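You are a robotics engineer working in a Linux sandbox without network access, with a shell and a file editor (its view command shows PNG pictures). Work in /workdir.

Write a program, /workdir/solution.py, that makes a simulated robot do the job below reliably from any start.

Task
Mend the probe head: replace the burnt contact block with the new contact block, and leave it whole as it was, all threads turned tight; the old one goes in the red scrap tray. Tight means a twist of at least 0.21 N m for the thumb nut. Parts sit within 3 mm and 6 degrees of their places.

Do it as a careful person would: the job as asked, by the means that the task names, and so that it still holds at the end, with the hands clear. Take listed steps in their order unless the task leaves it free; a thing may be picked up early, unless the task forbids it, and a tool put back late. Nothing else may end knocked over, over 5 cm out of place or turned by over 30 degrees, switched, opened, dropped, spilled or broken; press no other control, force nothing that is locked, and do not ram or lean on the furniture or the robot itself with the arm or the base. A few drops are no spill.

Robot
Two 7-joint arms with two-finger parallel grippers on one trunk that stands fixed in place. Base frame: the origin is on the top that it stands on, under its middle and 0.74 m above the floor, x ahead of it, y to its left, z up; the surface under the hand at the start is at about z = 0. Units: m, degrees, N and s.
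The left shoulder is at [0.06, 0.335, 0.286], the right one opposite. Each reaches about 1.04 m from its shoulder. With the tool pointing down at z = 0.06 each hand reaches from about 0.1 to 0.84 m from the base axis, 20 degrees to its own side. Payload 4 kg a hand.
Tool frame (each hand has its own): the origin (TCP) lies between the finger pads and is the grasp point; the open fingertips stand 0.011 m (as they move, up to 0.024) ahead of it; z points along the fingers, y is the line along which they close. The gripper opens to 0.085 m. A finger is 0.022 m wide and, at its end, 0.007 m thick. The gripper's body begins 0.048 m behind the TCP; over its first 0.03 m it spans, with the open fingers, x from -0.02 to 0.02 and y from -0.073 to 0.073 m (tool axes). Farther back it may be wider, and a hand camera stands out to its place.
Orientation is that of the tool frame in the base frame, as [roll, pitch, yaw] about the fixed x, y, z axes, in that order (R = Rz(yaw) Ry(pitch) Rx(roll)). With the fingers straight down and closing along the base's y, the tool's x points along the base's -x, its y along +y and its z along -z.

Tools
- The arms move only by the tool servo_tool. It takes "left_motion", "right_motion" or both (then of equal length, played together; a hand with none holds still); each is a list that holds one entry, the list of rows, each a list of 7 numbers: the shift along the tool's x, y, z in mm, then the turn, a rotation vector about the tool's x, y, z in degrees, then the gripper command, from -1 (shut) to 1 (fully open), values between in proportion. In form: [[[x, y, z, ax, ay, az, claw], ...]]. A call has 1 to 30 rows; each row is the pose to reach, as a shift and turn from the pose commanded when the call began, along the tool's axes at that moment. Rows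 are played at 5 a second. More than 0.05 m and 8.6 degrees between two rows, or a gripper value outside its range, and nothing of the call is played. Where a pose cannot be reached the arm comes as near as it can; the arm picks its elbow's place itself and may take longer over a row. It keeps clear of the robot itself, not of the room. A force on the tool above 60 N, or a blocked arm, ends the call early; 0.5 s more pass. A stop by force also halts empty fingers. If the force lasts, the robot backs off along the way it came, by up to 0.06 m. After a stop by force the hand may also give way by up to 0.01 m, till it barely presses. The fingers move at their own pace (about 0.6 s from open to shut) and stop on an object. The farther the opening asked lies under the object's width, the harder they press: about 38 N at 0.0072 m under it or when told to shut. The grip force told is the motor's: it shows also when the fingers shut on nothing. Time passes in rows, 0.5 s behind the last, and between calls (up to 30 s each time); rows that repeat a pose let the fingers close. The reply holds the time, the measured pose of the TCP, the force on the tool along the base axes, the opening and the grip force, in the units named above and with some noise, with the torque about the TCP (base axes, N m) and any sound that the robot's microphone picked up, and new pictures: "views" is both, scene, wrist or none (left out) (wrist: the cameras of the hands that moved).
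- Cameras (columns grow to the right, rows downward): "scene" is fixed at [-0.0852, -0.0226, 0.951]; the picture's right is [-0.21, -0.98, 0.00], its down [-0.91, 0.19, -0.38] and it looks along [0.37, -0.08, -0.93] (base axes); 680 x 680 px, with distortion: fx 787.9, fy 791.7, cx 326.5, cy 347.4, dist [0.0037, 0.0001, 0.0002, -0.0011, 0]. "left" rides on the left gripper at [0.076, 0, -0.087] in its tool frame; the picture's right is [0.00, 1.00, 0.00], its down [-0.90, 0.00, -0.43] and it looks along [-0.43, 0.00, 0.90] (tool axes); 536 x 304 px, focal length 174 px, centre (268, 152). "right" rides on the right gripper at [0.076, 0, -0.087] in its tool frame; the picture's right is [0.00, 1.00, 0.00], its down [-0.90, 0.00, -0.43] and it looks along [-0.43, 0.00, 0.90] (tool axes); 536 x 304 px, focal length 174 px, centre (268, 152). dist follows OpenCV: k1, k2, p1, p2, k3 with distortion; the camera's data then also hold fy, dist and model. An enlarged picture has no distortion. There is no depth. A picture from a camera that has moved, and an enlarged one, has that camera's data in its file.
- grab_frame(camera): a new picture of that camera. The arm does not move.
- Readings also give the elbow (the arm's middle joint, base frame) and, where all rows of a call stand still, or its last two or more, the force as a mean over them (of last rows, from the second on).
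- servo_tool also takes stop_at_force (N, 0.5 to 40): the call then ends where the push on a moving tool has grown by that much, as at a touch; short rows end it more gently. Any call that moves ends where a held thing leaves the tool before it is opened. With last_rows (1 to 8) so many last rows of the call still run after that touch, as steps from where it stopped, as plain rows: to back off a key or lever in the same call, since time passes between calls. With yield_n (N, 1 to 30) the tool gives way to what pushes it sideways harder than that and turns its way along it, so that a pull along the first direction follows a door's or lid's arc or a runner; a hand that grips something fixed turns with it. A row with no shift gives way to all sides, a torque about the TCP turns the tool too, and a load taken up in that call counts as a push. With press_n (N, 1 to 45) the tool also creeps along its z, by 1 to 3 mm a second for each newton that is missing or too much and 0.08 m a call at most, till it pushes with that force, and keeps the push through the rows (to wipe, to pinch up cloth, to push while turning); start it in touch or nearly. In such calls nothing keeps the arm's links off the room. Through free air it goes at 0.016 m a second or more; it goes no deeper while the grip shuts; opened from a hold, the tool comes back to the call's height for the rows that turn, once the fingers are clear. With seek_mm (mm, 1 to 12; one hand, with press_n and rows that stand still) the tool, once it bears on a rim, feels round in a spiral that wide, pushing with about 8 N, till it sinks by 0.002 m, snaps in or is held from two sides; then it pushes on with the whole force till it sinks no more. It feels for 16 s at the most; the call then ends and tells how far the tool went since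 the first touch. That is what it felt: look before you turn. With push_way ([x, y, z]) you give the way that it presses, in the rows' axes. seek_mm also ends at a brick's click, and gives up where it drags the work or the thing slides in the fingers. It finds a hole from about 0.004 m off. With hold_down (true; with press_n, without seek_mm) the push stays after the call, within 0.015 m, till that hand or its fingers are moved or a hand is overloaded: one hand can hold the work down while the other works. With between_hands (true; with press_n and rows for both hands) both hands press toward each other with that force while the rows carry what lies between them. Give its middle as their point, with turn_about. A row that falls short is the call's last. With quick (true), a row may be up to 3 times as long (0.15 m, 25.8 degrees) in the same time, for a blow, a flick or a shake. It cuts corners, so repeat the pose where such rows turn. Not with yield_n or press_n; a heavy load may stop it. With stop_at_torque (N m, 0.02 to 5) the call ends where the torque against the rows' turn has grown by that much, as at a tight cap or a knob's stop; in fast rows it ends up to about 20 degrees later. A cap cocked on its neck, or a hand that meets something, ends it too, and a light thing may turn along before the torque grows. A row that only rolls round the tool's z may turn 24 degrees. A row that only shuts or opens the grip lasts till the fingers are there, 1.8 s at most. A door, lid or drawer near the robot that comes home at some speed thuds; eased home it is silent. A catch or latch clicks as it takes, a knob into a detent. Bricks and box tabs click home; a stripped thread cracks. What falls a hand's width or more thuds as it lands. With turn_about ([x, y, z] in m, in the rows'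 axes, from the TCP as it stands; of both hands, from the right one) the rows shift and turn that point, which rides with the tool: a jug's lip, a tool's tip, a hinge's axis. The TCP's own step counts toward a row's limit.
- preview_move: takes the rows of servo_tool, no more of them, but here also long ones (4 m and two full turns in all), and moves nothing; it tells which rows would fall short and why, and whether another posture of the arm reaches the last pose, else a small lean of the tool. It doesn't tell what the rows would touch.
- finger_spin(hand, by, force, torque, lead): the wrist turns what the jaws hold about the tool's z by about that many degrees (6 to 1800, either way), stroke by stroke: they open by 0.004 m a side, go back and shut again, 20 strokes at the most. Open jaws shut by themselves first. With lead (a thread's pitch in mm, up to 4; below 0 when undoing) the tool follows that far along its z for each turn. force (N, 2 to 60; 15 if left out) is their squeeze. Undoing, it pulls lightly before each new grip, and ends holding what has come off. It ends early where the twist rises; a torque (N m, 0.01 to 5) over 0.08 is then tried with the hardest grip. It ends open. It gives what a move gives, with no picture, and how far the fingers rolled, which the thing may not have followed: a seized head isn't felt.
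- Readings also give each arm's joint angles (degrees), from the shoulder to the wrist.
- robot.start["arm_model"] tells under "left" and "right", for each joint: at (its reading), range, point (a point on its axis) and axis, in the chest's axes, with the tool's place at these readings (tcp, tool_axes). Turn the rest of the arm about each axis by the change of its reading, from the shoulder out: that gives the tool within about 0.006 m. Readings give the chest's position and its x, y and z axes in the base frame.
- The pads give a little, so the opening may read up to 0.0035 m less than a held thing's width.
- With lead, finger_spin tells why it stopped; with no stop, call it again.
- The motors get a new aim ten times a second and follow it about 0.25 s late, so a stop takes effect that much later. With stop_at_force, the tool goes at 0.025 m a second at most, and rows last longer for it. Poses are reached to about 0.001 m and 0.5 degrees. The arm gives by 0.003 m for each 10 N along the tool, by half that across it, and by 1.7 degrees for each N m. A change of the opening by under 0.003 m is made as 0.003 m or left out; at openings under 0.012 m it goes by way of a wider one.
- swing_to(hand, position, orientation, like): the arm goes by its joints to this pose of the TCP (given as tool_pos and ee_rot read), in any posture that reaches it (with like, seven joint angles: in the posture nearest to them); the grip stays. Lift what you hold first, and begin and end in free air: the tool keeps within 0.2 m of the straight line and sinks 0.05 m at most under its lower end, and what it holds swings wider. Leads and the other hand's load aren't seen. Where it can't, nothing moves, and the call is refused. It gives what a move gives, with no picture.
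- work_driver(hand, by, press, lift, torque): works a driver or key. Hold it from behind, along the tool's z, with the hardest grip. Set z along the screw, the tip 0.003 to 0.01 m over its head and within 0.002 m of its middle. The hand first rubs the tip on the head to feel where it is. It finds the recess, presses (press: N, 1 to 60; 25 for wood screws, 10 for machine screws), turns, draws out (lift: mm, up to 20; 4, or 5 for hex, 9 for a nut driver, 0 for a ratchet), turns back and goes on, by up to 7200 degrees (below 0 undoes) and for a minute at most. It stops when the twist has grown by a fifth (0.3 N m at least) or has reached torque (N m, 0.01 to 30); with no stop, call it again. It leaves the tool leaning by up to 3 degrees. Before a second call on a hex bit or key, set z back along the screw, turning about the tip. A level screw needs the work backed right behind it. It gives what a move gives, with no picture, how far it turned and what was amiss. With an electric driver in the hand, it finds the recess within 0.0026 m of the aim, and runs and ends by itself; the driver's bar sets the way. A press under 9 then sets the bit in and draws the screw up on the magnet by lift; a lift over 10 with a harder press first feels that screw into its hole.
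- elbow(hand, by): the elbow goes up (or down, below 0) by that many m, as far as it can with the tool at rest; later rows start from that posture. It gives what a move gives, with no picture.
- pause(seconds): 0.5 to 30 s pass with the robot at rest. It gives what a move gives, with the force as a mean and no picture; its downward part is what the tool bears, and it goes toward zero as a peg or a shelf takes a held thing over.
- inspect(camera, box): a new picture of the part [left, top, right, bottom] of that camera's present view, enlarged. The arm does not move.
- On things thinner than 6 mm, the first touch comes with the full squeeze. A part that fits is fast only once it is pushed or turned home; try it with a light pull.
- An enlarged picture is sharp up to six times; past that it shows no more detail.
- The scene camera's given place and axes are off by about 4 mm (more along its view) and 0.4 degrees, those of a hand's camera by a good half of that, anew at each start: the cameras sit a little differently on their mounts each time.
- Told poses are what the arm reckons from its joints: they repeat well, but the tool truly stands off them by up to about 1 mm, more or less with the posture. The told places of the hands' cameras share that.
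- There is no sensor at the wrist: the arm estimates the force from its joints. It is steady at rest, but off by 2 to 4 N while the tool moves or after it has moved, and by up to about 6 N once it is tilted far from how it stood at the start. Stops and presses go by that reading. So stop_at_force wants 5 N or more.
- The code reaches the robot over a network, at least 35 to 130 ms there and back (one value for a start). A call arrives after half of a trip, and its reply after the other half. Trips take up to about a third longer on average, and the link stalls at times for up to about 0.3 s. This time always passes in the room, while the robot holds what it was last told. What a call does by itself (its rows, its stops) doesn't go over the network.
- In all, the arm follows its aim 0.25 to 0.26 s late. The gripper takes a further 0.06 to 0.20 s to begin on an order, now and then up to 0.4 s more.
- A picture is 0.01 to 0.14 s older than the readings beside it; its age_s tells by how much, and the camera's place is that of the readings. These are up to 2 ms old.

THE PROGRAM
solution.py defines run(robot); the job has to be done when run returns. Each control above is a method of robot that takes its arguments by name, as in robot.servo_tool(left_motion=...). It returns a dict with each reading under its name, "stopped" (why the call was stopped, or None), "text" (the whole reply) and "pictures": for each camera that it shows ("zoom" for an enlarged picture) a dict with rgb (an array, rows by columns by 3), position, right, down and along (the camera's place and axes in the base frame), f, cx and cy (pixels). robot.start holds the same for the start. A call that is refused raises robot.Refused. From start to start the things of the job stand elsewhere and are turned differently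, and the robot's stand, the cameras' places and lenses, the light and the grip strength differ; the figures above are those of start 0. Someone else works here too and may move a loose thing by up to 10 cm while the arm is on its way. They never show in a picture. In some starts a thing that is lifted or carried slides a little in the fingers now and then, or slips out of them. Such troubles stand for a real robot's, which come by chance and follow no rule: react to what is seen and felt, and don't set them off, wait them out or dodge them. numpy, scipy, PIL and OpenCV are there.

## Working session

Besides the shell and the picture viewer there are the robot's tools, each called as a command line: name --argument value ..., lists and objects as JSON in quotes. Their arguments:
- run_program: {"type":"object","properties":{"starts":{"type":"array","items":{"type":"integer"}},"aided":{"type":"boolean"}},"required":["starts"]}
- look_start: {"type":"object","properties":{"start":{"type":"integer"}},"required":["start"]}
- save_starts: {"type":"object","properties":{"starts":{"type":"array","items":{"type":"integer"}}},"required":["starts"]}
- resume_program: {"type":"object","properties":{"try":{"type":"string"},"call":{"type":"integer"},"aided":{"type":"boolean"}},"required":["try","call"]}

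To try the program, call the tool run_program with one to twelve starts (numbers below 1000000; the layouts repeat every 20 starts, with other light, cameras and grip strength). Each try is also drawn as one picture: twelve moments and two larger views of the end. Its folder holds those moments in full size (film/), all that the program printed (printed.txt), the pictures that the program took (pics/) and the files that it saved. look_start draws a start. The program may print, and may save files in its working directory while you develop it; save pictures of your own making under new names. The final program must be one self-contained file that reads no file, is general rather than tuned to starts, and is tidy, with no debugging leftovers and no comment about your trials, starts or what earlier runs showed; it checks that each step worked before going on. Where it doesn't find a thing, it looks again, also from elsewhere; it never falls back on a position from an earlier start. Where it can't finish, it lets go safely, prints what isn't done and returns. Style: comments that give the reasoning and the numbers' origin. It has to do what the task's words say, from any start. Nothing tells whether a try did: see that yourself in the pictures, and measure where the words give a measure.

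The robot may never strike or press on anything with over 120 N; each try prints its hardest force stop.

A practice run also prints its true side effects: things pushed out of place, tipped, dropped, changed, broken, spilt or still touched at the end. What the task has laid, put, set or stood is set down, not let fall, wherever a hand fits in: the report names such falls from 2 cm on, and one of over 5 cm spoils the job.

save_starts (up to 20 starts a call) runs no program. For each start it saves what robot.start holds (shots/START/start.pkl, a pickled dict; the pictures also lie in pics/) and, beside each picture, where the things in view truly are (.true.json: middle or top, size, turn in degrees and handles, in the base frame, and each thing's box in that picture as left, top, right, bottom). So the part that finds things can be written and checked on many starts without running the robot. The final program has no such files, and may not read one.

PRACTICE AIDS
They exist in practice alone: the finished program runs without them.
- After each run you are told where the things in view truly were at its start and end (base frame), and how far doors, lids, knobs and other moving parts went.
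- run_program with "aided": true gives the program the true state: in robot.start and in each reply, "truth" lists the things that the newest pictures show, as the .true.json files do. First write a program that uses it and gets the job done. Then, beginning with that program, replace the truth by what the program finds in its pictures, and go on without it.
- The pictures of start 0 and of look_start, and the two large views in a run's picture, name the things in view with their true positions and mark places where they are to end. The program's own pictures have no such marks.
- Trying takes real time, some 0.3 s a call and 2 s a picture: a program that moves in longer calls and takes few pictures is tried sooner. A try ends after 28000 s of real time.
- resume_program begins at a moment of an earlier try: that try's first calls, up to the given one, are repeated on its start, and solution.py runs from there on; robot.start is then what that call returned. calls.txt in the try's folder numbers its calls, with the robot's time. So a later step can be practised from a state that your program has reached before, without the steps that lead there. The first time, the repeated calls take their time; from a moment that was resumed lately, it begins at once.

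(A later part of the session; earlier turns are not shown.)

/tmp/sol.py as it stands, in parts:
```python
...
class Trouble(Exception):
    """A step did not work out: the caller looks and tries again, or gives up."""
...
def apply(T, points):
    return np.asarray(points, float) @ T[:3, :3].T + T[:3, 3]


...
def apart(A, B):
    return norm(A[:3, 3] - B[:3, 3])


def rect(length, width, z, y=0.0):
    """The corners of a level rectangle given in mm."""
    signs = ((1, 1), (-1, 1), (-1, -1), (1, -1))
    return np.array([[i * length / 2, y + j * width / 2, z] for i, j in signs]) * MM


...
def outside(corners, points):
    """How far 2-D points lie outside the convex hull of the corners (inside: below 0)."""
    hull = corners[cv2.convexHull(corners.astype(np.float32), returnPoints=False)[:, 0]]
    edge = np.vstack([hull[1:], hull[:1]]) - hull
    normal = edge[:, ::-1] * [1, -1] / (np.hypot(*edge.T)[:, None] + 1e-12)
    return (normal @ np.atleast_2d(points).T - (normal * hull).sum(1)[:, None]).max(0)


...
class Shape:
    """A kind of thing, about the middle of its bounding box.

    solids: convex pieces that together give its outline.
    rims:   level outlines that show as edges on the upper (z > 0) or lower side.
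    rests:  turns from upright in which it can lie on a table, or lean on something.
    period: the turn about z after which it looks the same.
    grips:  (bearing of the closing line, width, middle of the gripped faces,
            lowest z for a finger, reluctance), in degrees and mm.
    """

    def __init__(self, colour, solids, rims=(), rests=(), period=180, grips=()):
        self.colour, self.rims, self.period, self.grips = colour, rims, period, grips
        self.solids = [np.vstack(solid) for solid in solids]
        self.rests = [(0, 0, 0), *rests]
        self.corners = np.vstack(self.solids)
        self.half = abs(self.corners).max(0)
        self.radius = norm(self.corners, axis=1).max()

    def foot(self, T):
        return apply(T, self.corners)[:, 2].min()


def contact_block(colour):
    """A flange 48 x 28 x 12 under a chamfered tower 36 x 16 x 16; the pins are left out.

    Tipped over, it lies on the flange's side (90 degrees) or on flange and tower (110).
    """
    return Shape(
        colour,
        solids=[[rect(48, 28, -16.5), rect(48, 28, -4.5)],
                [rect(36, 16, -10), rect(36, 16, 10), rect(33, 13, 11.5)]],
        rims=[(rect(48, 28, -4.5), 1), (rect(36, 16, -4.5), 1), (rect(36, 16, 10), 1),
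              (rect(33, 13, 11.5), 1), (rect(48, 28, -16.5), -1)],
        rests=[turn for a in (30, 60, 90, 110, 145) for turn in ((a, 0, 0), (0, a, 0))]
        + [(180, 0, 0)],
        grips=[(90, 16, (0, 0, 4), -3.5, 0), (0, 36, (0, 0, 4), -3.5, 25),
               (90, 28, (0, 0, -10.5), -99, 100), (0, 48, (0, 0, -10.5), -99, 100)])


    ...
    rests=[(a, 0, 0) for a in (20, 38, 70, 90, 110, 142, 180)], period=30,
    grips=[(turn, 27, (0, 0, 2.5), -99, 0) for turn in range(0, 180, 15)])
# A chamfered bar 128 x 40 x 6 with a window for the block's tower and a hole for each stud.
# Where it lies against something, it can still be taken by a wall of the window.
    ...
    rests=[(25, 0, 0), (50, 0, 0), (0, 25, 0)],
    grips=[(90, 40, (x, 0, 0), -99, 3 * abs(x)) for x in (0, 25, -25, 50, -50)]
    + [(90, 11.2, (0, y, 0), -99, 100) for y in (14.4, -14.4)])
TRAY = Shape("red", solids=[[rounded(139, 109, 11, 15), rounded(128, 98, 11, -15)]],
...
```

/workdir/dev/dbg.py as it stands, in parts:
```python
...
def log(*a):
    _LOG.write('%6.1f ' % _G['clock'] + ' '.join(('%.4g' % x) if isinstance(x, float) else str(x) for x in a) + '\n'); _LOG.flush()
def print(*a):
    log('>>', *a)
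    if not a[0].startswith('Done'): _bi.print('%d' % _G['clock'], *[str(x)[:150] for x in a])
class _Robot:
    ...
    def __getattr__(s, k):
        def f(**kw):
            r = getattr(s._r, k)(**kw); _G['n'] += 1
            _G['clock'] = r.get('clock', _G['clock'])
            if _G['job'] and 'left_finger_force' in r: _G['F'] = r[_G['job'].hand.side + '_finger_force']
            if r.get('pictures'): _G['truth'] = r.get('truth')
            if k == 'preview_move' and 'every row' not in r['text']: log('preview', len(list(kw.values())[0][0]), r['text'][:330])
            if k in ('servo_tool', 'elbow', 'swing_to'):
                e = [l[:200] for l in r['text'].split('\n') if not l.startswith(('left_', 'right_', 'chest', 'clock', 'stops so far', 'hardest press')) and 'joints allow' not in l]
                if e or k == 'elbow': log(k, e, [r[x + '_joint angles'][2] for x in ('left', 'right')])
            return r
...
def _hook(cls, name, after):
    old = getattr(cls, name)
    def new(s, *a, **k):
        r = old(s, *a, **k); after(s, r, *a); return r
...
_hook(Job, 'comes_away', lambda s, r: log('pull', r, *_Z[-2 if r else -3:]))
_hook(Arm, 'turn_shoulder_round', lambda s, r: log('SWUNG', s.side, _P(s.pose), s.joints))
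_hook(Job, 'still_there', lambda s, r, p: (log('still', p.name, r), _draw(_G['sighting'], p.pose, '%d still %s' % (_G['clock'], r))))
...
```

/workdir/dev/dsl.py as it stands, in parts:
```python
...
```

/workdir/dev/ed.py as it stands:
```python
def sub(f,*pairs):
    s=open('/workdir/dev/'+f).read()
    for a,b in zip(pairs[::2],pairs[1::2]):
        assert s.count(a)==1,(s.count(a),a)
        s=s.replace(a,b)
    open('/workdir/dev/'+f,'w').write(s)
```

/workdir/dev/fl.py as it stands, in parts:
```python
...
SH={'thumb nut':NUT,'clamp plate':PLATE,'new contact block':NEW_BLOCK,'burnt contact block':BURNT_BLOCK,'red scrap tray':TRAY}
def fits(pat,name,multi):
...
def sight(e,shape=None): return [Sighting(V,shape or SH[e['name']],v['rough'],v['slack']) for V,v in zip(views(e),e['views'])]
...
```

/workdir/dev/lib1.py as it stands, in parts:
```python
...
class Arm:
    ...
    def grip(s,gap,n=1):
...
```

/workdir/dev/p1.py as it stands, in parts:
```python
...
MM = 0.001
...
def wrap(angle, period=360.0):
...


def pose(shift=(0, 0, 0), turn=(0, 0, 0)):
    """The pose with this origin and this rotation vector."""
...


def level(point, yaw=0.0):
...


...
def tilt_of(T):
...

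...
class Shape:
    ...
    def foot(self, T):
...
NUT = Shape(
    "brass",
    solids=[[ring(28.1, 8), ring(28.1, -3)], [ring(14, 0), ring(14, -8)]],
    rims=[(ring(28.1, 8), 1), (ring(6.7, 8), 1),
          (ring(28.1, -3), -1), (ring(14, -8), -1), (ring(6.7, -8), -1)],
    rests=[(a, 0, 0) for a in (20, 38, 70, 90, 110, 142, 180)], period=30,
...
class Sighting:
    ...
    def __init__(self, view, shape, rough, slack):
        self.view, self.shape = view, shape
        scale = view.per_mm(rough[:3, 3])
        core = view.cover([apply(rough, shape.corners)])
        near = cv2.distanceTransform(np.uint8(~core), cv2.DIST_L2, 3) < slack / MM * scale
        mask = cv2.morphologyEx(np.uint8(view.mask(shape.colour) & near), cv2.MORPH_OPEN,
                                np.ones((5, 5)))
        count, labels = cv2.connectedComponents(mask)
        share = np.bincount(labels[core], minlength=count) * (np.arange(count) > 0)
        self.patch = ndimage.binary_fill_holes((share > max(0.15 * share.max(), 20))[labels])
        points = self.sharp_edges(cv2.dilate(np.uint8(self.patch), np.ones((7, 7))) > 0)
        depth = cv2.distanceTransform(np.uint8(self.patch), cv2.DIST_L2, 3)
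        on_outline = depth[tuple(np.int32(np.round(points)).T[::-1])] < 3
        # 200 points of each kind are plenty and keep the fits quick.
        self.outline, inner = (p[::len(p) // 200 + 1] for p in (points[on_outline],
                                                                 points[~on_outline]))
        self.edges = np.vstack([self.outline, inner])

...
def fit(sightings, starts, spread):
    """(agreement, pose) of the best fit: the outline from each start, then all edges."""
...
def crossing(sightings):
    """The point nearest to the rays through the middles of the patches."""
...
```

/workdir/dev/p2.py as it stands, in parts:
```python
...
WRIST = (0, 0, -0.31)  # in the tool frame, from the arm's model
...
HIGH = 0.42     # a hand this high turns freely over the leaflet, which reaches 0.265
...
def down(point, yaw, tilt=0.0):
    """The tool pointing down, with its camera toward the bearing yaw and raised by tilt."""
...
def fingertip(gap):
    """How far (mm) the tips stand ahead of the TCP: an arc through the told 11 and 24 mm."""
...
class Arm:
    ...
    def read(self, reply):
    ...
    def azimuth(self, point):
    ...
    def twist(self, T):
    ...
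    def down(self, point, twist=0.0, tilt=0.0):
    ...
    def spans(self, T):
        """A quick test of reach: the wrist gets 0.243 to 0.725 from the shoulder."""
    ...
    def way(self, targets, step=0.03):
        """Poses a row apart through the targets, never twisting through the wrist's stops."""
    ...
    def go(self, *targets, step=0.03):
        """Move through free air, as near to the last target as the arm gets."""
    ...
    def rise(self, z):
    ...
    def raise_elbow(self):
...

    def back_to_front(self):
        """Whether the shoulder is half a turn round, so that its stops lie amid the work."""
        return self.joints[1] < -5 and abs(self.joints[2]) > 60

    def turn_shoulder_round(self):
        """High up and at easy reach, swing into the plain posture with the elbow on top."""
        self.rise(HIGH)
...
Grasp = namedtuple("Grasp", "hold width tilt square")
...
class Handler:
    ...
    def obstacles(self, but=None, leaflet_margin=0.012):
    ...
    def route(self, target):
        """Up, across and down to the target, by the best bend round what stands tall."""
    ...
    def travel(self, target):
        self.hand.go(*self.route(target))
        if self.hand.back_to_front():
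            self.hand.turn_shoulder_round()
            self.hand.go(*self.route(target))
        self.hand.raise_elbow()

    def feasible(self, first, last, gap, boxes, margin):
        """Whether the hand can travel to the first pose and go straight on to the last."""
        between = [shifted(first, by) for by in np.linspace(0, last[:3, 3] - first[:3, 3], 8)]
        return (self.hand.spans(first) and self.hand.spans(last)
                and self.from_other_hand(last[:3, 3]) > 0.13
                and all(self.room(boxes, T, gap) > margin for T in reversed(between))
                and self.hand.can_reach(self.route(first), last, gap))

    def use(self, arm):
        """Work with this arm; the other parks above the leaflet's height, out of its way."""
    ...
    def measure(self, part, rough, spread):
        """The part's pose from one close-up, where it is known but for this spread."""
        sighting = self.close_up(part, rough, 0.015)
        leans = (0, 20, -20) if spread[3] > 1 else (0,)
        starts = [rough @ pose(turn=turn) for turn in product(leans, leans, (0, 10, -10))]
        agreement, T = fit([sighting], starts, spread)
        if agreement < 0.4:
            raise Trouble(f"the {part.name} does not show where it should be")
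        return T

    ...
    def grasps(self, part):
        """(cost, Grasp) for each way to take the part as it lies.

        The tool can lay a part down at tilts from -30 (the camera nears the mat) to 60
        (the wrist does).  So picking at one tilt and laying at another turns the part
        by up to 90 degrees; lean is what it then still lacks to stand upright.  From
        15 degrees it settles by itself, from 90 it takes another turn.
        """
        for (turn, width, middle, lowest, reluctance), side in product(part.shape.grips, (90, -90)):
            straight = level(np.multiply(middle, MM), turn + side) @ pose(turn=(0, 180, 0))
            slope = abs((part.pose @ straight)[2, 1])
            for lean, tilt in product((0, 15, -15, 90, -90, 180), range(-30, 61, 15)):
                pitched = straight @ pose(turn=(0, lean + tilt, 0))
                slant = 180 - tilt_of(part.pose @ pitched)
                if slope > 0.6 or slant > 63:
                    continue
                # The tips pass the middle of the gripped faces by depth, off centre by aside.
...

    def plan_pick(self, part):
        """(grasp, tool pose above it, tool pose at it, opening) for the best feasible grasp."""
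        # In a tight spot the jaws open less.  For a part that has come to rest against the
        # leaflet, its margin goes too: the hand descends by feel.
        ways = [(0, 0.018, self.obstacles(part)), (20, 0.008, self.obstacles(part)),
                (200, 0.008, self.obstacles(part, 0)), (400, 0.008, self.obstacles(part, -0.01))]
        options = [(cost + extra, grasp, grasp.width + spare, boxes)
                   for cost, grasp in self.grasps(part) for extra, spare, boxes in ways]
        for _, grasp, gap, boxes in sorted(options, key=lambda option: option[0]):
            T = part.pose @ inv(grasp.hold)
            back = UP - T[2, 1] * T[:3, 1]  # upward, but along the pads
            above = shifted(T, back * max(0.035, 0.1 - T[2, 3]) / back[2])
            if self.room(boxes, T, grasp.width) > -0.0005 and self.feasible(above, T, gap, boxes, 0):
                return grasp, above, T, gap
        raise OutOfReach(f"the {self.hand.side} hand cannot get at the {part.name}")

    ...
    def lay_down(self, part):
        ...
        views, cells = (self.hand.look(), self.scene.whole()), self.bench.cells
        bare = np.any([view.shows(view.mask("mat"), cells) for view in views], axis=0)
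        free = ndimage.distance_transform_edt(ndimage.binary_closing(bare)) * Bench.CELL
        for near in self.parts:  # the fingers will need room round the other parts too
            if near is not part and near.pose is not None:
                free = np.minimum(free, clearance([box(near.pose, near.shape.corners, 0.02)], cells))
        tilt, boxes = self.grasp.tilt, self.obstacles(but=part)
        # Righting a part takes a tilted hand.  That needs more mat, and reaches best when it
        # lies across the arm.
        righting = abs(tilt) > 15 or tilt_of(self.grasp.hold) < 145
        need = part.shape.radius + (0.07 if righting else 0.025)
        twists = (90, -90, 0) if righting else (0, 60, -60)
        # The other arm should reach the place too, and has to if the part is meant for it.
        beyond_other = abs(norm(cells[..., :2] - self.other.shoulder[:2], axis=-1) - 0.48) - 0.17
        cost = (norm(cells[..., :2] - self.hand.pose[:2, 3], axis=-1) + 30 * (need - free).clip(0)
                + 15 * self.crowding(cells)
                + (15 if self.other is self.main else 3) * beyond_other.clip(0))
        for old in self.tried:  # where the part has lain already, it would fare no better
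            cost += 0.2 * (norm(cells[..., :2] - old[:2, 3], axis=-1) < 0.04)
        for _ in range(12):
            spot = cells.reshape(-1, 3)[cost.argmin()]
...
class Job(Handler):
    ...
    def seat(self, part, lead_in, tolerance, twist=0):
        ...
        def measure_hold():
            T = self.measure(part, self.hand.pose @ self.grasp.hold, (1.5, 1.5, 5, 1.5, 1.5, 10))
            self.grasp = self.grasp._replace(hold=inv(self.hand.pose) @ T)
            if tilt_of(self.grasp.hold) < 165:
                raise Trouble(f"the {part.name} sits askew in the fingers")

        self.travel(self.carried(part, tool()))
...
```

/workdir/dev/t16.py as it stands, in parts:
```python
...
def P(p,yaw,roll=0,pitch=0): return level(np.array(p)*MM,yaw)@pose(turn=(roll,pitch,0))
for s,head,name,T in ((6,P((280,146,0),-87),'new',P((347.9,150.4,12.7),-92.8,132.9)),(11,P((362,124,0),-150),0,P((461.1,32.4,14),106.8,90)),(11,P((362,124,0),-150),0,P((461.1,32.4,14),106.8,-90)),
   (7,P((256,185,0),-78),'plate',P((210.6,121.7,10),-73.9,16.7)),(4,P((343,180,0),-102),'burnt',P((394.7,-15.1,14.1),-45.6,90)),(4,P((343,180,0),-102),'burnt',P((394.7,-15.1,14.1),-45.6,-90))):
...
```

View /tmp/a.png

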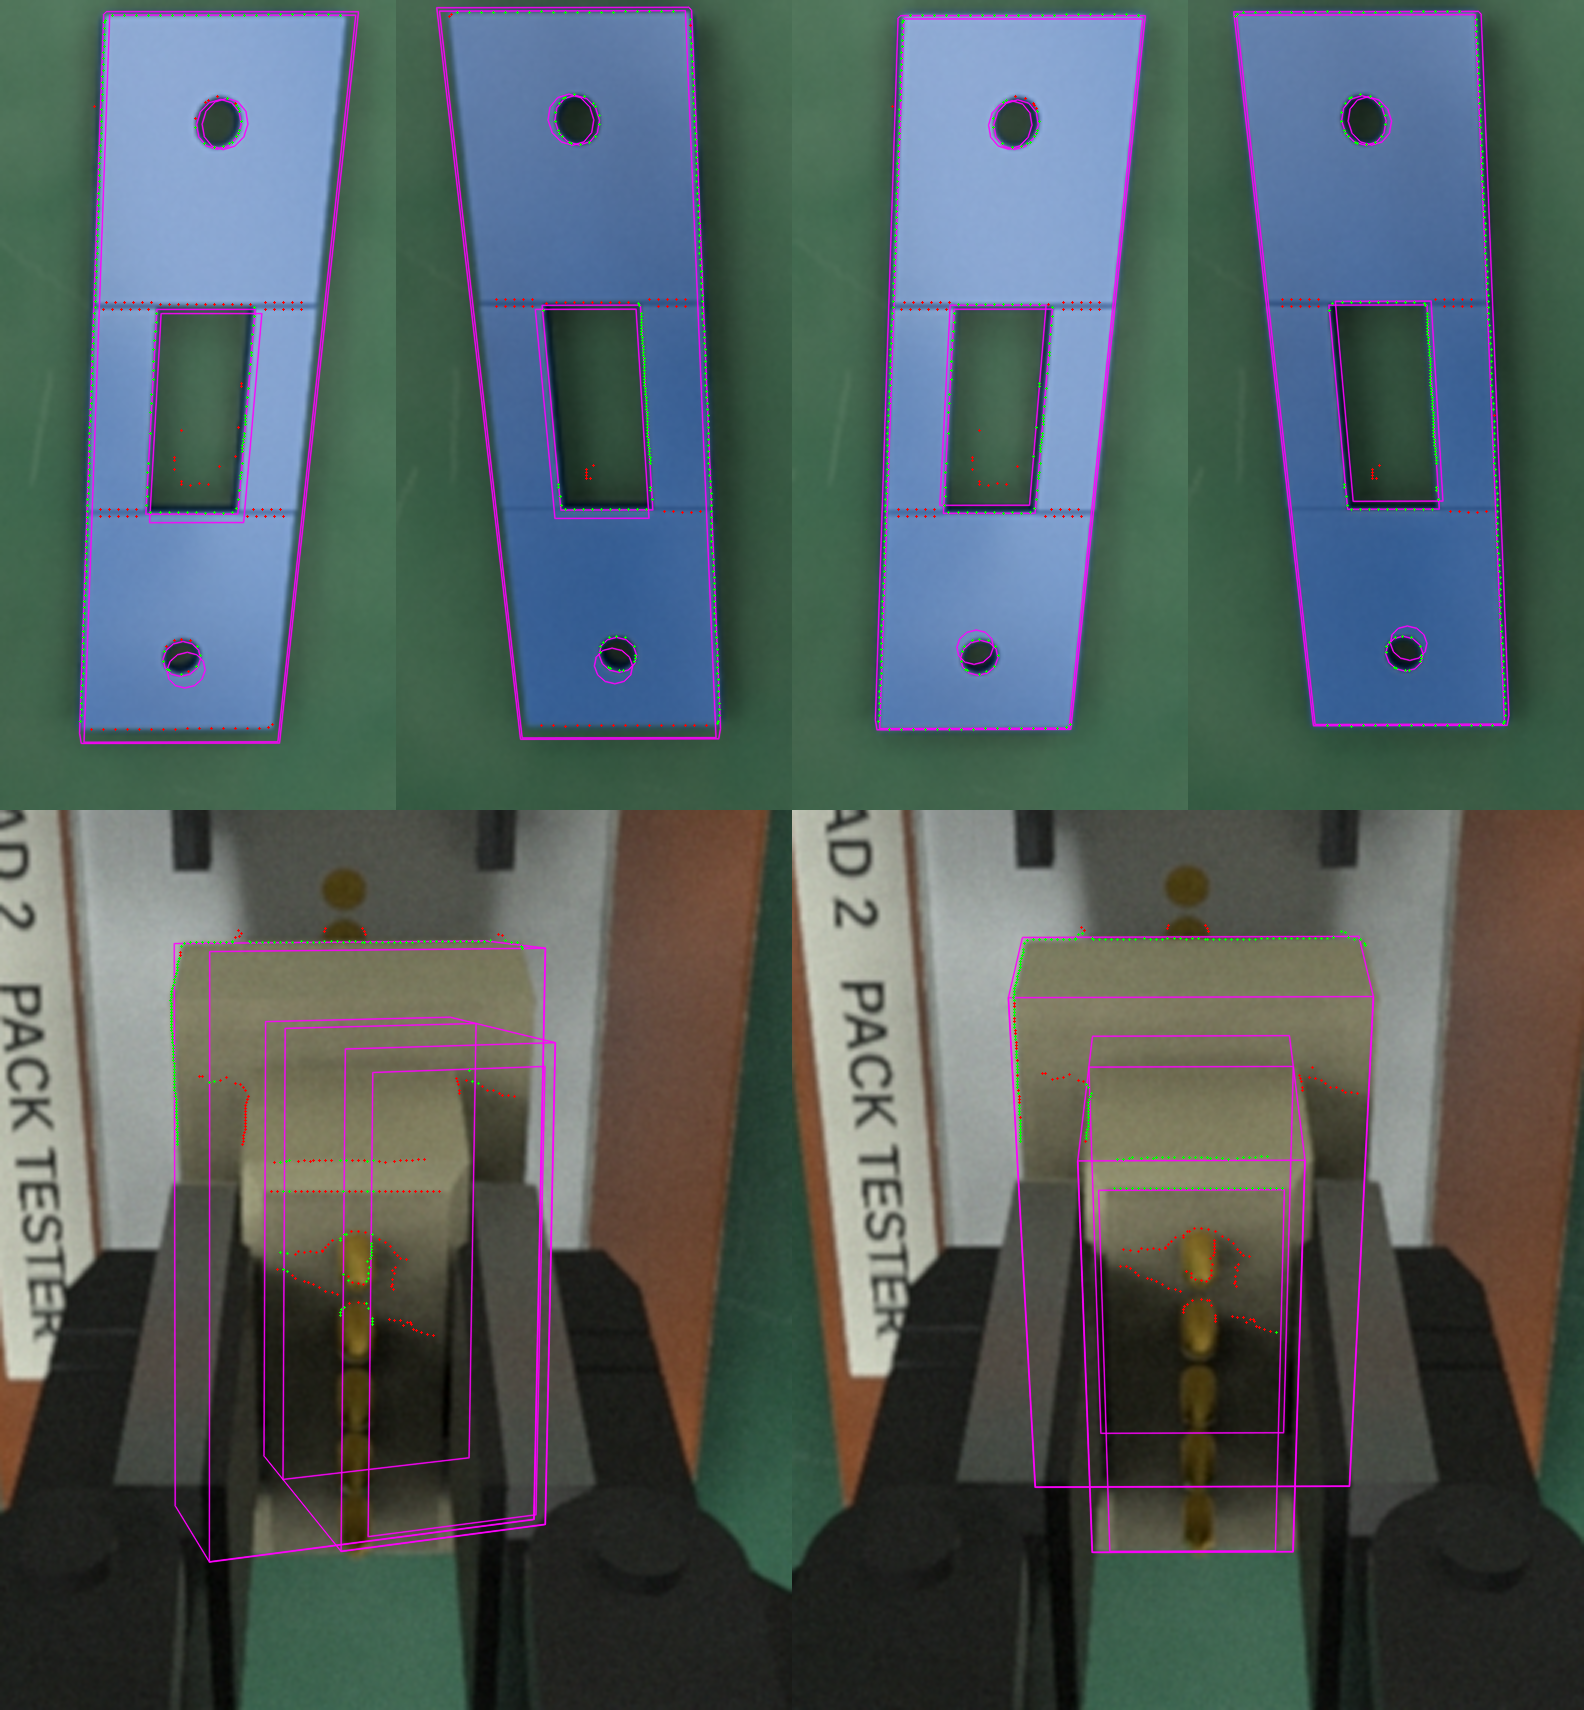

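```bash
cd /workdir/dev && python - <<'E'
from ed import sub
sub('p1.py',
'''        # 200 points of each kind are plenty and keep the fits quick.
        self.outline, inner = (p[::len(p) // 200 + 1] for p in (points[on_outline],
                                                                 points[~on_outline]))
''','''        # 170 points of each kind are plenty and keep the fits quick.  They are drawn at random:
        # as they come row by row, a fixed stride could skip one side altogether.
        self.outline, inner = (np.random.default_rng(0).permutation(p)[:170]
                               for p in (points[on_outline], points[~on_outline]))
''')
E
cat > t18.py <<'E'
from fl import *; import sys
from itertools import product
mode=sys.argv[1]
for name in (['clamp plate','new contact block','thumb nut'] if mode=='hold' else sys.argv[2:]):
    R=[]; sh=SH[name]
    for e in fits('02[23]_*',name,mode!='hold'):
        t=e['truth']
        if not t or norm(e['T'][:2,3]-t['centre'][:2])>.03: continue
        S=sight(e)
        if mode=='hold':
            if e['gap']>0.0405 or abs(e['gap']-0.04)<.004 and sh is NUT: continue
            leans=(0,20,-20); q,T=fit(S,[e['start']@pose(turn=x) for x in product(leans,leans,(0,10,-10))],(1.5,1.5,5,1.5,1.5,10))
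        else:
            if sh is NUT and t['tilt']<5 and len(R)%5: R.append(R[-1]); continue
            starts=[level(crossing(S),y) for y in range(0,360,25)]
            F=[fit(S,[T@pose(turn=r) for T in starts],(10,10,10,l,l,20)) for r,l in [((0,0,0),.001)]+[(r,10) for r in sh.rests]]
            F=[(a*(-.008<sh.foot(T)<.065),T) for a,T in F]
            q,T=max(F,key=lambda f:f[0]+.04*(abs(wrap(tilt_of(f[1]),180))<2)+.03*(abs(sh.foot(f[1]))<.0025))
        err=lambda T:[norm(T[:2,3]-t['centre'][:2])/MM,abs(T[2,3]-t['centre'][2])/MM,abs(tilt_of(T)-t['tilt'])]
        R.append([e['q']]+err(e['T'])+[q]+err(T))
        if R[-1][6]>3.5 or R[-1][7]>6: print('  ',e['run'],e['clock'],np.array(R[-1]),t['tilt'],flush=True)
    R=np.array(R); print(name,len(R)); print(np.percentile(R,(50,90,100),axis=0),flush=True)
E
(OMP_NUM_THREADS=1 timeout 560 python t18.py hold > /tmp/h.txt 2>&1 &); OMP_NUM_THREADS=1 timeout 560 python t18.py ex 'clamp plate' 'new contact block'; cat /tmp/h.txt
```

```text
   022_start44 669.8 [  0.72   1.33   1.44 173.     0.93   0.49   0.45 164.83] 173
   022_start63 567.9 [  0.76   0.55   0.74 169.     0.91   0.54   0.57 159.69] 169
   022_start63 598.0 [  0.91   0.85   0.28 180.     0.92   0.95   0.16 180.  ] 180
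   022_start63 769.1 [  0.86   0.88   0.95 180.     0.91   0.95   0.48 180.  ] 180
   022_start63 798.1 [  0.72   0.67   0.97 180.     0.73   0.56   0.68 180.  ] 180
   022_start67 521.6 [  0.69   0.57   2.69 162.     0.89   0.88   0.09 145.28] 162
   022_start67 541.7 [  0.67   2.87   4.33 162.     0.85   2.53   0.8  145.72] 162
   022_start67 565.0 [  0.66   0.84   6.08 162.     0.89   0.95   0.6  145.54] 162
   022_start67 586.1 [  0.7    2.27   1.91 162.     0.85   2.31   0.94 145.64] 162
   022_start67 609.6 [  0.68   0.5    6.41 162.     0.91   0.84   0.59 145.38] 162
   022_start67 631.0 [  0.67   2.6    3.7  162.     0.83   2.38   0.79 145.87] 162
   022_start67 656.0 [  0.68   0.26   6.37 162.     0.9    0.8    0.16 145.5 ] 162
   022_start67 679.5 [  0.67   2.44   3.53 162.     0.85   2.27   0.02 145.49] 162
   022_start67 703.8 [  0.67   0.82   5.42 162.     0.9    0.98   0.09 145.36] 162
   022_start67 724.7 [  0.69   2.3    2.5  162.     0.85   2.26   1.24 145.85] 162
   022_start67 748.7 [  0.67   0.81   5.16 162.     0.89   0.82   0.18 145.44] 162
   023_start44 625.7 [  0.72   0.35   2.05 161.     0.92   0.34   0.07 142.99] 161
   023_start44 657.4 [  0.92   0.23   0.41 180.     0.94   0.34   0.02 178.61] 180
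   023_start44 842.1 [  0.91   0.23   0.34 180.     0.94   0.35   0.21 178.69] 180
   023_start44 874.0 [  0.77   0.63   0.31 180.     0.77   0.62   0.3  178.76] 180
   023_start67 666.1 [  0.7    0.15   2.96 164.     0.89   0.47   0.72 149.48] 164
   023_start67 964.1 [  0.73   0.35   0.68 180.     0.75   0.42   0.74 178.08] 180
   023_start73 669.2 [  0.85   1.3    0.23 180.     0.9    1.3    0.56 177.75] 180
   023_start74 512.9 [  0.75   0.18   3.32 160.     0.93   0.65   0.94 141.41] 160
   023_start74 816.9 [  0.76   0.44   0.6  180.     0.76   0.42   0.06 178.39] 180
   023_start78 780.6 [  0.79   0.41   0.26 180.     0.79   0.48   0.51 178.25] 180
clamp plate 104
[[  0.77   0.58   0.7    0.     0.88   0.57   0.44   1.04]
 [  0.9    1.32   3.45 171.8    0.91   1.24   0.95 163.29]
 [  0.92  18.21   6.93 180.     0.94   2.53   2.01 180.  ]]
   022_start63 784.1 [  0.73   0.51   1.77 179.27   0.74   0.89   5.38 160.44] 180
   022_start63 785.4 [  0.79   0.9    0.58 178.11   0.79   0.93   0.57 177.98] 179
   023_start44 859.3 [  0.84   0.56   0.67 178.93   0.84   0.54   0.71 178.91] 180
   023_start44 860.9 [  0.79   0.3    1.75 178.79   0.81   0.4    1.44 178.64] 179
   023_start67 949.3 [  0.8    0.27   1.34 178.61   0.79   0.17   1.   178.67] 180
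   023_start67 950.8 [  0.77   0.89   0.43 178.78   0.75   0.91   0.48 178.94] 179
   023_start74 802.4 [  0.77   0.57   0.5  179.47   0.79   0.6    0.5  179.51] 180
   023_start74 803.8 [  0.81   0.79   0.55 178.71   0.81   0.79   0.53 178.75] 179
   023_start78 766.8 [  0.77   0.52   1.85 179.02   0.8    0.53   1.98 178.92] 180
   023_start78 768.0 [  0.79   0.36   1.   178.29   0.77   0.3    0.87 178.21] 179
clamp plate 36
[[  0.78   0.57   0.85   0.76   0.79   0.57   0.74   0.69]
 [  0.81   0.94   1.8  178.86   0.83   0.96   1.95 178.83]
 [  0.86   1.31   2.61 179.47   0.85   1.32   5.38 179.51]]
new contact block 31
[[ 0.67  0.48  1.38  0.63  0.67  0.41  0.96  0.69]
 [ 0.7   1.21  2.09  1.19  0.7   1.    1.57  0.97]
 [ 0.74  6.53  3.3  26.9   0.73  1.34  1.67  1.17]]
thumb nut 91
[[0.9  0.47 0.53 0.25 0.9  0.48 0.56 0.25]
 [0.93 0.89 1.18 0.59 0.93 0.88 1.16 0.55]
 [0.96 1.29 1.51 0.85 0.95 1.29 1.52 0.84]]
```

```bash
cd /workdir/dev && python - <<'E'
from ed import sub
sub('p1.py',
'''    grips:  (bearing of the closing line, width, middle of the gripped faces,
            lowest z for a finger, reluctance), in degrees and mm.
''','''    grips:  the pairs of faces by which it can be held.
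''',
'''def contact_block(colour):''','''def grip(turn, width, middle, reluctance=0, deepest=99, edgewise=False):
    """Two faces width mm apart, taken from above or edgewise, after a turn about z.

    The fingers may pass their middle by deepest mm.  The reluctance adds to a
    grasp's cost; from 100 on, the grip only serves to move the thing elsewhere.
    """
    faces = level((0, 0, 0), turn) @ pose(np.multiply(middle, MM), (0, 90 * edgewise, 0))
    return faces, width * MM, deepest * MM, reluctance


def contact_block(colour):''',
'''        grips=[(90, 16, (0, 0, 4), -3.5, 0), (0, 36, (0, 0, 4), -3.5, 25),
               (90, 28, (0, 0, -10.5), -99, 100), (0, 48, (0, 0, -10.5), -99, 100)])
''','''        grips=[grip(90, 16, (0, 0, 4), 0, 7.5), grip(0, 36, (0, 0, 4), 25, 7.5),
               grip(90, 28, (0, 0, -10.5), 100), grip(0, 48, (0, 0, -10.5), 100)]
        + [grip(turn, 12, (out, 0, -10.5), 200, 3, edgewise=True)
           for turn, out in ((0, 21.5), (90, 11.5), (180, 21.5), (270, 11.5))])
''',
'''    grips=[(turn, 27, (0, 0, 2.5), -99, 0) for turn in range(0, 180, 15)])
''','''    grips=[grip(turn, 27, (0, 0, 2.5)) for turn in range(0, 180, 15)]
    + [grip(turn, 11, (11, 0, 2.5), 200, 3, edgewise=True) for turn in range(0, 360, 30)])
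''',
'''    grips=[(90, 40, (x, 0, 0), -99, 3 * abs(x)) for x in (0, 25, -25, 50, -50)]
    + [(90, 11.2, (0, y, 0), -99, 100) for y in (14.4, -14.4)])''',
'''    grips=[grip(90, 40, (0, along, 0), 3 * abs(along)) for along in (0, 25, -25, 50, -50)]
    + [grip(turn, 11.2, (14.4, 0, 0), 100) for turn in (90, 270)])''')
s=open('p2.py').read()
a=s.index('        for (turn, width, middle, lowest, reluctance), side in'); b=s.index('    def plan_pick')
s=s[:a]+'''        for (faces, width, deepest, reluctance), side, lean, tilt in product(
                part.shape.grips, (90, -90), (0, 15, -15, 90, -90, 180), range(-30, 61, 15)):
            pitched = faces @ level((0, 0, 0), side) @ pose(turn=(0, 180 + lean + tilt, 0))
            slope, slant = abs((part.pose @ pitched)[2, 1]), 180 - tilt_of(part.pose @ pitched)
            if slope > 0.6 or slant > 63:  # a finger, or the wrist, would meet the mat
                continue
            # The tips pass the middle of the gripped faces by depth, off centre by aside.
            for depth, aside in product((8.5, 5.5, 2.5), (0, 6, -6)):
                tips = pitched @ pose((aside * MM, 0, depth * MM))
                pad = apply(tips, np.vstack([rect(22, 0, 0), rect(22, 0, -30)]))
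                hold = inv(tips @ pose((0, 0, -fingertip(width) * MM)))
                laid = down((0, 0, 0), 0, tilt) @ hold
                square = lean == tilt == aside == 0 and reluctance < 100
                # For a full hold on the thin plate, the tips may stand 3 mm under it.
                under = part.shape.foot(laid) - apply(laid, pad)[:, 2].min()
                if apply(inv(faces), pad)[:, 2].min() < -deepest or under > 0.003 * square:
                    continue
                T = part.pose @ inv(hold)
                tries = sum(apart(T, old) < 0.02 and abs(T[:3, 1] @ old[:3, 1]) > 0.9
                            for old in self.tried)
                # Best is a deep, square grip from straight above that has not failed yet.
                cost = (reluctance + 60 * (not square) + 2 * abs(lean) + 0.3 * abs(tilt)
                        + 0.5 * slant + 50 * slope - 5 * depth + abs(aside) + 60 * tries ** 2
                        + 0.1 * abs(self.hand.twist(T)))
                yield cost, Grasp(hold, width, tilt, square)

'''+s[b:]
open('p2.py','w').write(s)
sub('p2.py',
'''        # leaflet, its margin goes too: the hand descends by feel.
''','''        # leaflet, as a last resort its margin goes too: the hand descends by feel.
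''',
'''                (200, 0.008, self.obstacles(part, 0)), (400, 0.008, self.obstacles(part, -0.01))]
''','''                (300, 0.008, self.obstacles(part, leaflet_margin=-0.003))]
''',
'''    def back_to_front(self):
        """Whether the shoulder is half a turn round, so that its stops lie amid the work."""
        return self.joints[1] < -5 and abs(self.joints[2]) > 60

    def turn_shoulder_round(self):
''','''    def contorted(self):
        """Whether the elbow hangs low, or the shoulder or the wrist is half a turn round.

        Then joints' stops lie amid the work, and the arm gives way with its elbow.
        """
        return abs(self.joints[2]) > 70 or (self.joints[5] < 0 and abs(self.joints[4]) > 70)

    def unwind(self):
''',
'''        self.hand.go(*self.route(target))
        if self.hand.back_to_front():
            self.hand.turn_shoulder_round()
            self.hand.go(*self.route(target))
        self.hand.raise_elbow()
''','''        """Follow the route, watching the posture; closely so while a tilted hand straightens."""
        poses = self.hand.way(self.route(target))
        leg = 4 if tilt_of(self.hand.aim) < 170 else len(poses)
        for first in range(0, len(poses), leg):
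            self.hand.go(*poses[first:first + leg])
            self.hand.raise_elbow()
            if self.hand.contorted():
                self.hand.unwind()
                self.hand.go(*self.route(target))
                return

    def wrist_off_walls(self, T):
        """A tilted hand must not lean out over the bench's edge, where a wall may stand."""
        tool, wrist = outside(self.bench.border, apply(T, [(0, 0, 0), WRIST])[:, :2])
        return wrist < max(-0.08, tool + 0.01)
''',
'''        return (self.hand.spans(first) and self.hand.spans(last)
''','''        return (self.hand.spans(first) and self.hand.spans(last) and self.wrist_off_walls(last)
''',
'''        if self.hand.back_to_front():
            self.hand.turn_shoulder_round()
''','''        if self.hand.contorted():
            self.hand.unwind()
''',
'''        leans = (0, 20, -20) if spread[3] > 1 else (0,)
        starts = [rough @ pose(turn=turn) for turn in product(leans, leans, (0, 10, -10))]
        agreement, T = fit([sighting], starts, spread)
''','''        leans = (0, 20, -20) if spread[3] > 1 else (0,)
        fits = [fit([sighting], [rough @ pose(turn=(*lean, yaw)) for yaw in (0, 10, -10)], spread)
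                for lean in product(leans, leans)]
        # One view tells a lean poorly, so a leaning fit has to be clearly the better.
        agreement, T = max(fits, key=lambda f: f[0] - 0.002 * tilt_of(inv(rough) @ f[1]))
''',
'''            self.grasp = self.grasp._replace(hold=inv(self.hand.pose) @ T)
            if tilt_of(self.grasp.hold) < 165:
                raise Trouble(f"the {part.name} sits askew in the fingers")
''','''            hold = inv(self.hand.pose) @ T
            if tilt_of(hold) < 165:
                raise Trouble(f"the {part.name} sits askew in the fingers")
            self.grasp = self.grasp._replace(hold=hold)
''',
'''        # lies across the arm.
''','''        # lies across the arm; after an edgewise grip, the next one is a quarter turn on.
''',
'''        twists = (90, -90, 0) if righting else (0, 60, -60)
''','''        twists = (90, -90, 0) if righting and abs(self.grasp.hold[1, 2]) < 0.5 else (0, 60, -60)
''')
sub('dbg.py',"'turn_shoulder_round'","'unwind'",
"log(k, e, [r[x + '_joint angles'][2] for x in ('left', 'right')])","log(k, np.int32(r[(_G['job'].hand.side if _G['job'] else 'left') + '_joint angles']), e)")
E
cat > ex1.py <<'E'
def _steps(s):
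    def ex():
        for arm in (s.hand, s.other): arm.rise(HIGH)
        s.use(s.main); h = s.hand
        def show(n): _bi.print(n, np.int32(h.pose[:3, 3] / MM), int(h.twist(h.pose)), int(180-tilt_of(h.pose)), np.int32(h.joints))
        _hook(Arm, 'unwind', lambda a, r: show('   unwound'))
        _hook(Arm, 'contorted', lambda a, r: show('   contorted') if r else 0)
        p = apply(level(h.shoulder * [1, 1, 0], 50), (0.27, 0, 0.14))
        for tw, tilt in ((0, -60), (20, -60), (-10, -45), (130, 60), (-130, 60)):
            try:
                s.travel(h.down(p + [.03, .06, 0], 0)); s.travel(h.down(p, tw, tilt)); show('T')
                s.travel(h.down(p, -tw, tilt)); show('T2'); s.travel(h.down(p + [.03, .06, 0], 0)); show('V')
            except Trouble as e: _bi.print(e)
        h.rise(0.3); j = list(h.joints); j[4] += -170 if j[4] > 0 else 170; j[5] *= -1; j[6] = 150
        h.read(h.robot.swing_to(hand=h.side, position=h.pose[:3, 3].tolist(), orientation=[180, 0, float(h.azimuth(h.pose[:3, 3]) - 30)], like=j)); h.aim = h.pose; show('flipped')
        s.travel(h.down(p + [.03, .06, 0], 0)); show('V')
    return [('ex', ex)]
Job.steps = _steps
E
./mk.sh ex1.py; cat p1.py p2.py > /tmp/sol.py; sed -i "s/^for s,head,name,T in (/for s,head,name,T in ((6,P((280,146,0),-87),'new',P((372,-12,11.4),-98.6,112)),(13,P((311,24,0),-103),'burnt',P((418.3,-210.9,11.5),75.2,113)),/" t16.py; python t16.py
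```

```text
1517 ../solution.py
6 right 0.012 0 slant 21 twist 34 laid 90 0.03 room 0.0184 0.1sTraceback (most recent call last):
  File "/workdir/dev/t16.py", line 13, in <module>
    j.use(j.other); t=time.time()
    ~~~~~^^^^^^^^^
  File "/tmp/sol.py", line 812, in use
    self.hand.unwind()
    ~~~~~~~~~~~~~~~~^^
  File "/tmp/sol.py", line 655, in unwind
    self.read(self.robot.swing_to(hand=self.side, position=point.tolist(),
              ^^^^^^^^^^^^^^^^^^^
AttributeError: 'types.SimpleNamespace' object has no attribute 'swing_to'
```

run_program --starts '[4,5]' --aided true

```text
start 4: the program ran to its end; ended at 172 s after 79 calls; force stops 0; side effects: none; picture: runs/025_start4/film.png
truly, at the start (base frame, m): new contact block middle [0.094, 0.092, 0.017], turned 156.0 degrees; clamp plate middle [0.343, 0.18, 0.039], turned -102.0 degrees; thumb nut middle [0.353, 0.227, 0.05], turned -102.0 degrees; thumb nut middle [0.333, 0.133, 0.05], turned -102.0 degrees; burnt contact block middle [0.343, 0.18, 0.04], turned -102.0 degrees; red scrap tray top [0.453, -0.142, 0.004], turned -97.0 degrees; leaflet middle [0.584, 0.18, 0.133], turned -82.0 degrees; red scrap tray middle [0.453, -0.142, 0.015], turned -97.0 degrees
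truly, at the end (base frame, m): new contact block middle [0.094, 0.092, 0.017], turned 156.0 degrees; clamp plate middle [0.343, 0.18, 0.039], turned -102.0 degrees; thumb nut middle [0.353, 0.227, 0.05], turned -102.0 degrees; thumb nut middle [0.333, 0.133, 0.05], turned -102.0 degrees; burnt contact block middle [0.343, 0.18, 0.04], turned -102.0 degrees; red scrap tray top [0.453, -0.142, 0.004], turned -97.0 degrees; red scrap tray middle [0.453, -0.142, 0.015], turned -97.0 degrees; leaflet middle [0.584, 0.18, 0.133], turned -82.0 degrees
T [ 237 -126  140] 0 59 [56 53 11 87 -3 99  7]
T2 [ 237 -126  140] 0 59 [56 53 11 87 -3 99  7]
V [267 -66 140] 0 0 [ 60  17  11 121  -5  41   7]
T [ 237 -127  139] 20 60 [65 52  9 89  5 97 13]
T2 [ 237 -126  140] -20 60 [ 49  53  16  89 -14 100   4]
V [267 -67 139] 0 0 [ 63  17  14 121  -6  41   8]
T [ 237 -126  139] -9 45 [ 55  42  16  97 -10  86   6]
T2 [ 237 -126  140] 9 44 [61 42 12 97  0 85 11]
V [268 -66 139] 0 0 [ 63  17  14 121  -6  41   8]
T [ 237 -126  140] 129 59 [  8  52 -24  97 -10  85 151]
T2 [ 237 -126  140] -129 60 [  88   50   23   99   12   85 -152]
V [267 -67 139] 0 0 [ 34  19 -20 120   9  41  -8]
T [ 236 -126  140] -130 60 [  88   50   22   99   12   85 -152]
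T2 [ 237 -127  139] 130 60 [ 17  50 -10  97 -16  88 160]
V [268 -67 139] 0 0 [ 74  18  29 121 -13  42  16]
flipped [267 -66 301] -30 0 [ 98   5  51 104 175 -72 157]
   contorted [268 -66 139] 0 0 [  81   20   37  122  162  -43 -159]
   unwound [331  15 419] 0 0 [52 17  1 64  0 98  1]
V [268 -66 139] 0 0 [ 51  17   0 121   0  40   1]
clock 171 calls 79 real 69

start 5: the program ran to its end; ended at 183 s after 80 calls; force stops 0; side effects: none; picture: runs/025_start5/film.png
truly, at the start (base frame, m): new contact block middle [0.219, -0.007, 0.017], turned 112.0 degrees; clamp plate middle [0.349, 0.056, 0.039], turned -100.0 degrees; thumb nut middle [0.357, 0.104, 0.05], turned -100.0 degrees; thumb nut middle [0.341, 0.009, 0.05], turned -100.0 degrees; burnt contact block middle [0.349, 0.056, 0.04], turned -100.0 degrees; red scrap tray top [0.44, -0.291, 0.004], turned -69.0 degrees; leaflet middle [0.591, 0.127, 0.133], turned -83.0 degrees; red scrap tray middle [0.44, -0.291, 0.015], turned -69.0 degrees
truly, at the end (base frame, m): new contact block middle [0.219, -0.007, 0.017], turned 112.0 degrees; clamp plate middle [0.349, 0.056, 0.039], turned -100.0 degrees; thumb nut middle [0.357, 0.104, 0.05], turned -100.0 degrees; thumb nut middle [0.341, 0.009, 0.05], turned -100.0 degrees; burnt contact block middle [0.349, 0.056, 0.04], turned -100.0 degrees; red scrap tray top [0.44, -0.291, 0.004], turned -69.0 degrees; red scrap tray middle [0.44, -0.291, 0.015], turned -69.0 degrees; leaflet middle [0.591, 0.127, 0.133], turned -83.0 degrees
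T [ 232 -127  140] 0 59 [ 39  54 -17  87   7  99 -11]
T2 [ 232 -128  139] 0 60 [ 39  54 -17  87   7  99 -11]
V [262 -68 139] 0 0 [ 33  19 -23 121  11  41 -11]
T [ 232 -128  140] 20 60 [ 48  54 -19  89  16 100  -5]
T2 [ 232 -128  140] -19 59 [ 31  53 -12  89  -3  96 -14]
V [262 -67 139] 0 0 [ 36  18 -19 121   9  41  -9]
T [ 232 -128  139] -9 45 [ 35  43 -14  97   2  84 -12]
T2 [ 232 -128  139] 9 45 [ 42  43 -18  97  11  86  -6]
V [261 -68 140] 0 0 [ 35  18 -20 121   9  41  -9]
T [ 232 -128  140] 129 60 [ 19  49  -8  98 -17  87 162]
T2 [ 232 -128  139] -129 59 [  89   50   24  100   11   84 -151]
V [262 -68 139] 0 0 [ 37  18 -18 121   9  40  -9]
T [ 232 -128  140] -129 60 [  90   50   24   99   11   84 -151]
T2 [ 232 -128  140] 130 59 [  7  53 -27  98  -8  84 149]
V [262 -67 139] 0 0 [ 60  17   9 122  -4  41   5]
flipped [263 -68 299] -30 0 [103   5  57 104 175 -72 157]
   contorted [262 -69 140] 0 0 [  72   17   24  122  169  -41 -168]
   unwound [325  15 419] 0 0 [52 17  0 65  0 97  0]
V [261 -68 139] 0 0 [ 49  17  -3 121   1  40   0]
clock 183 calls 80 real 74
```

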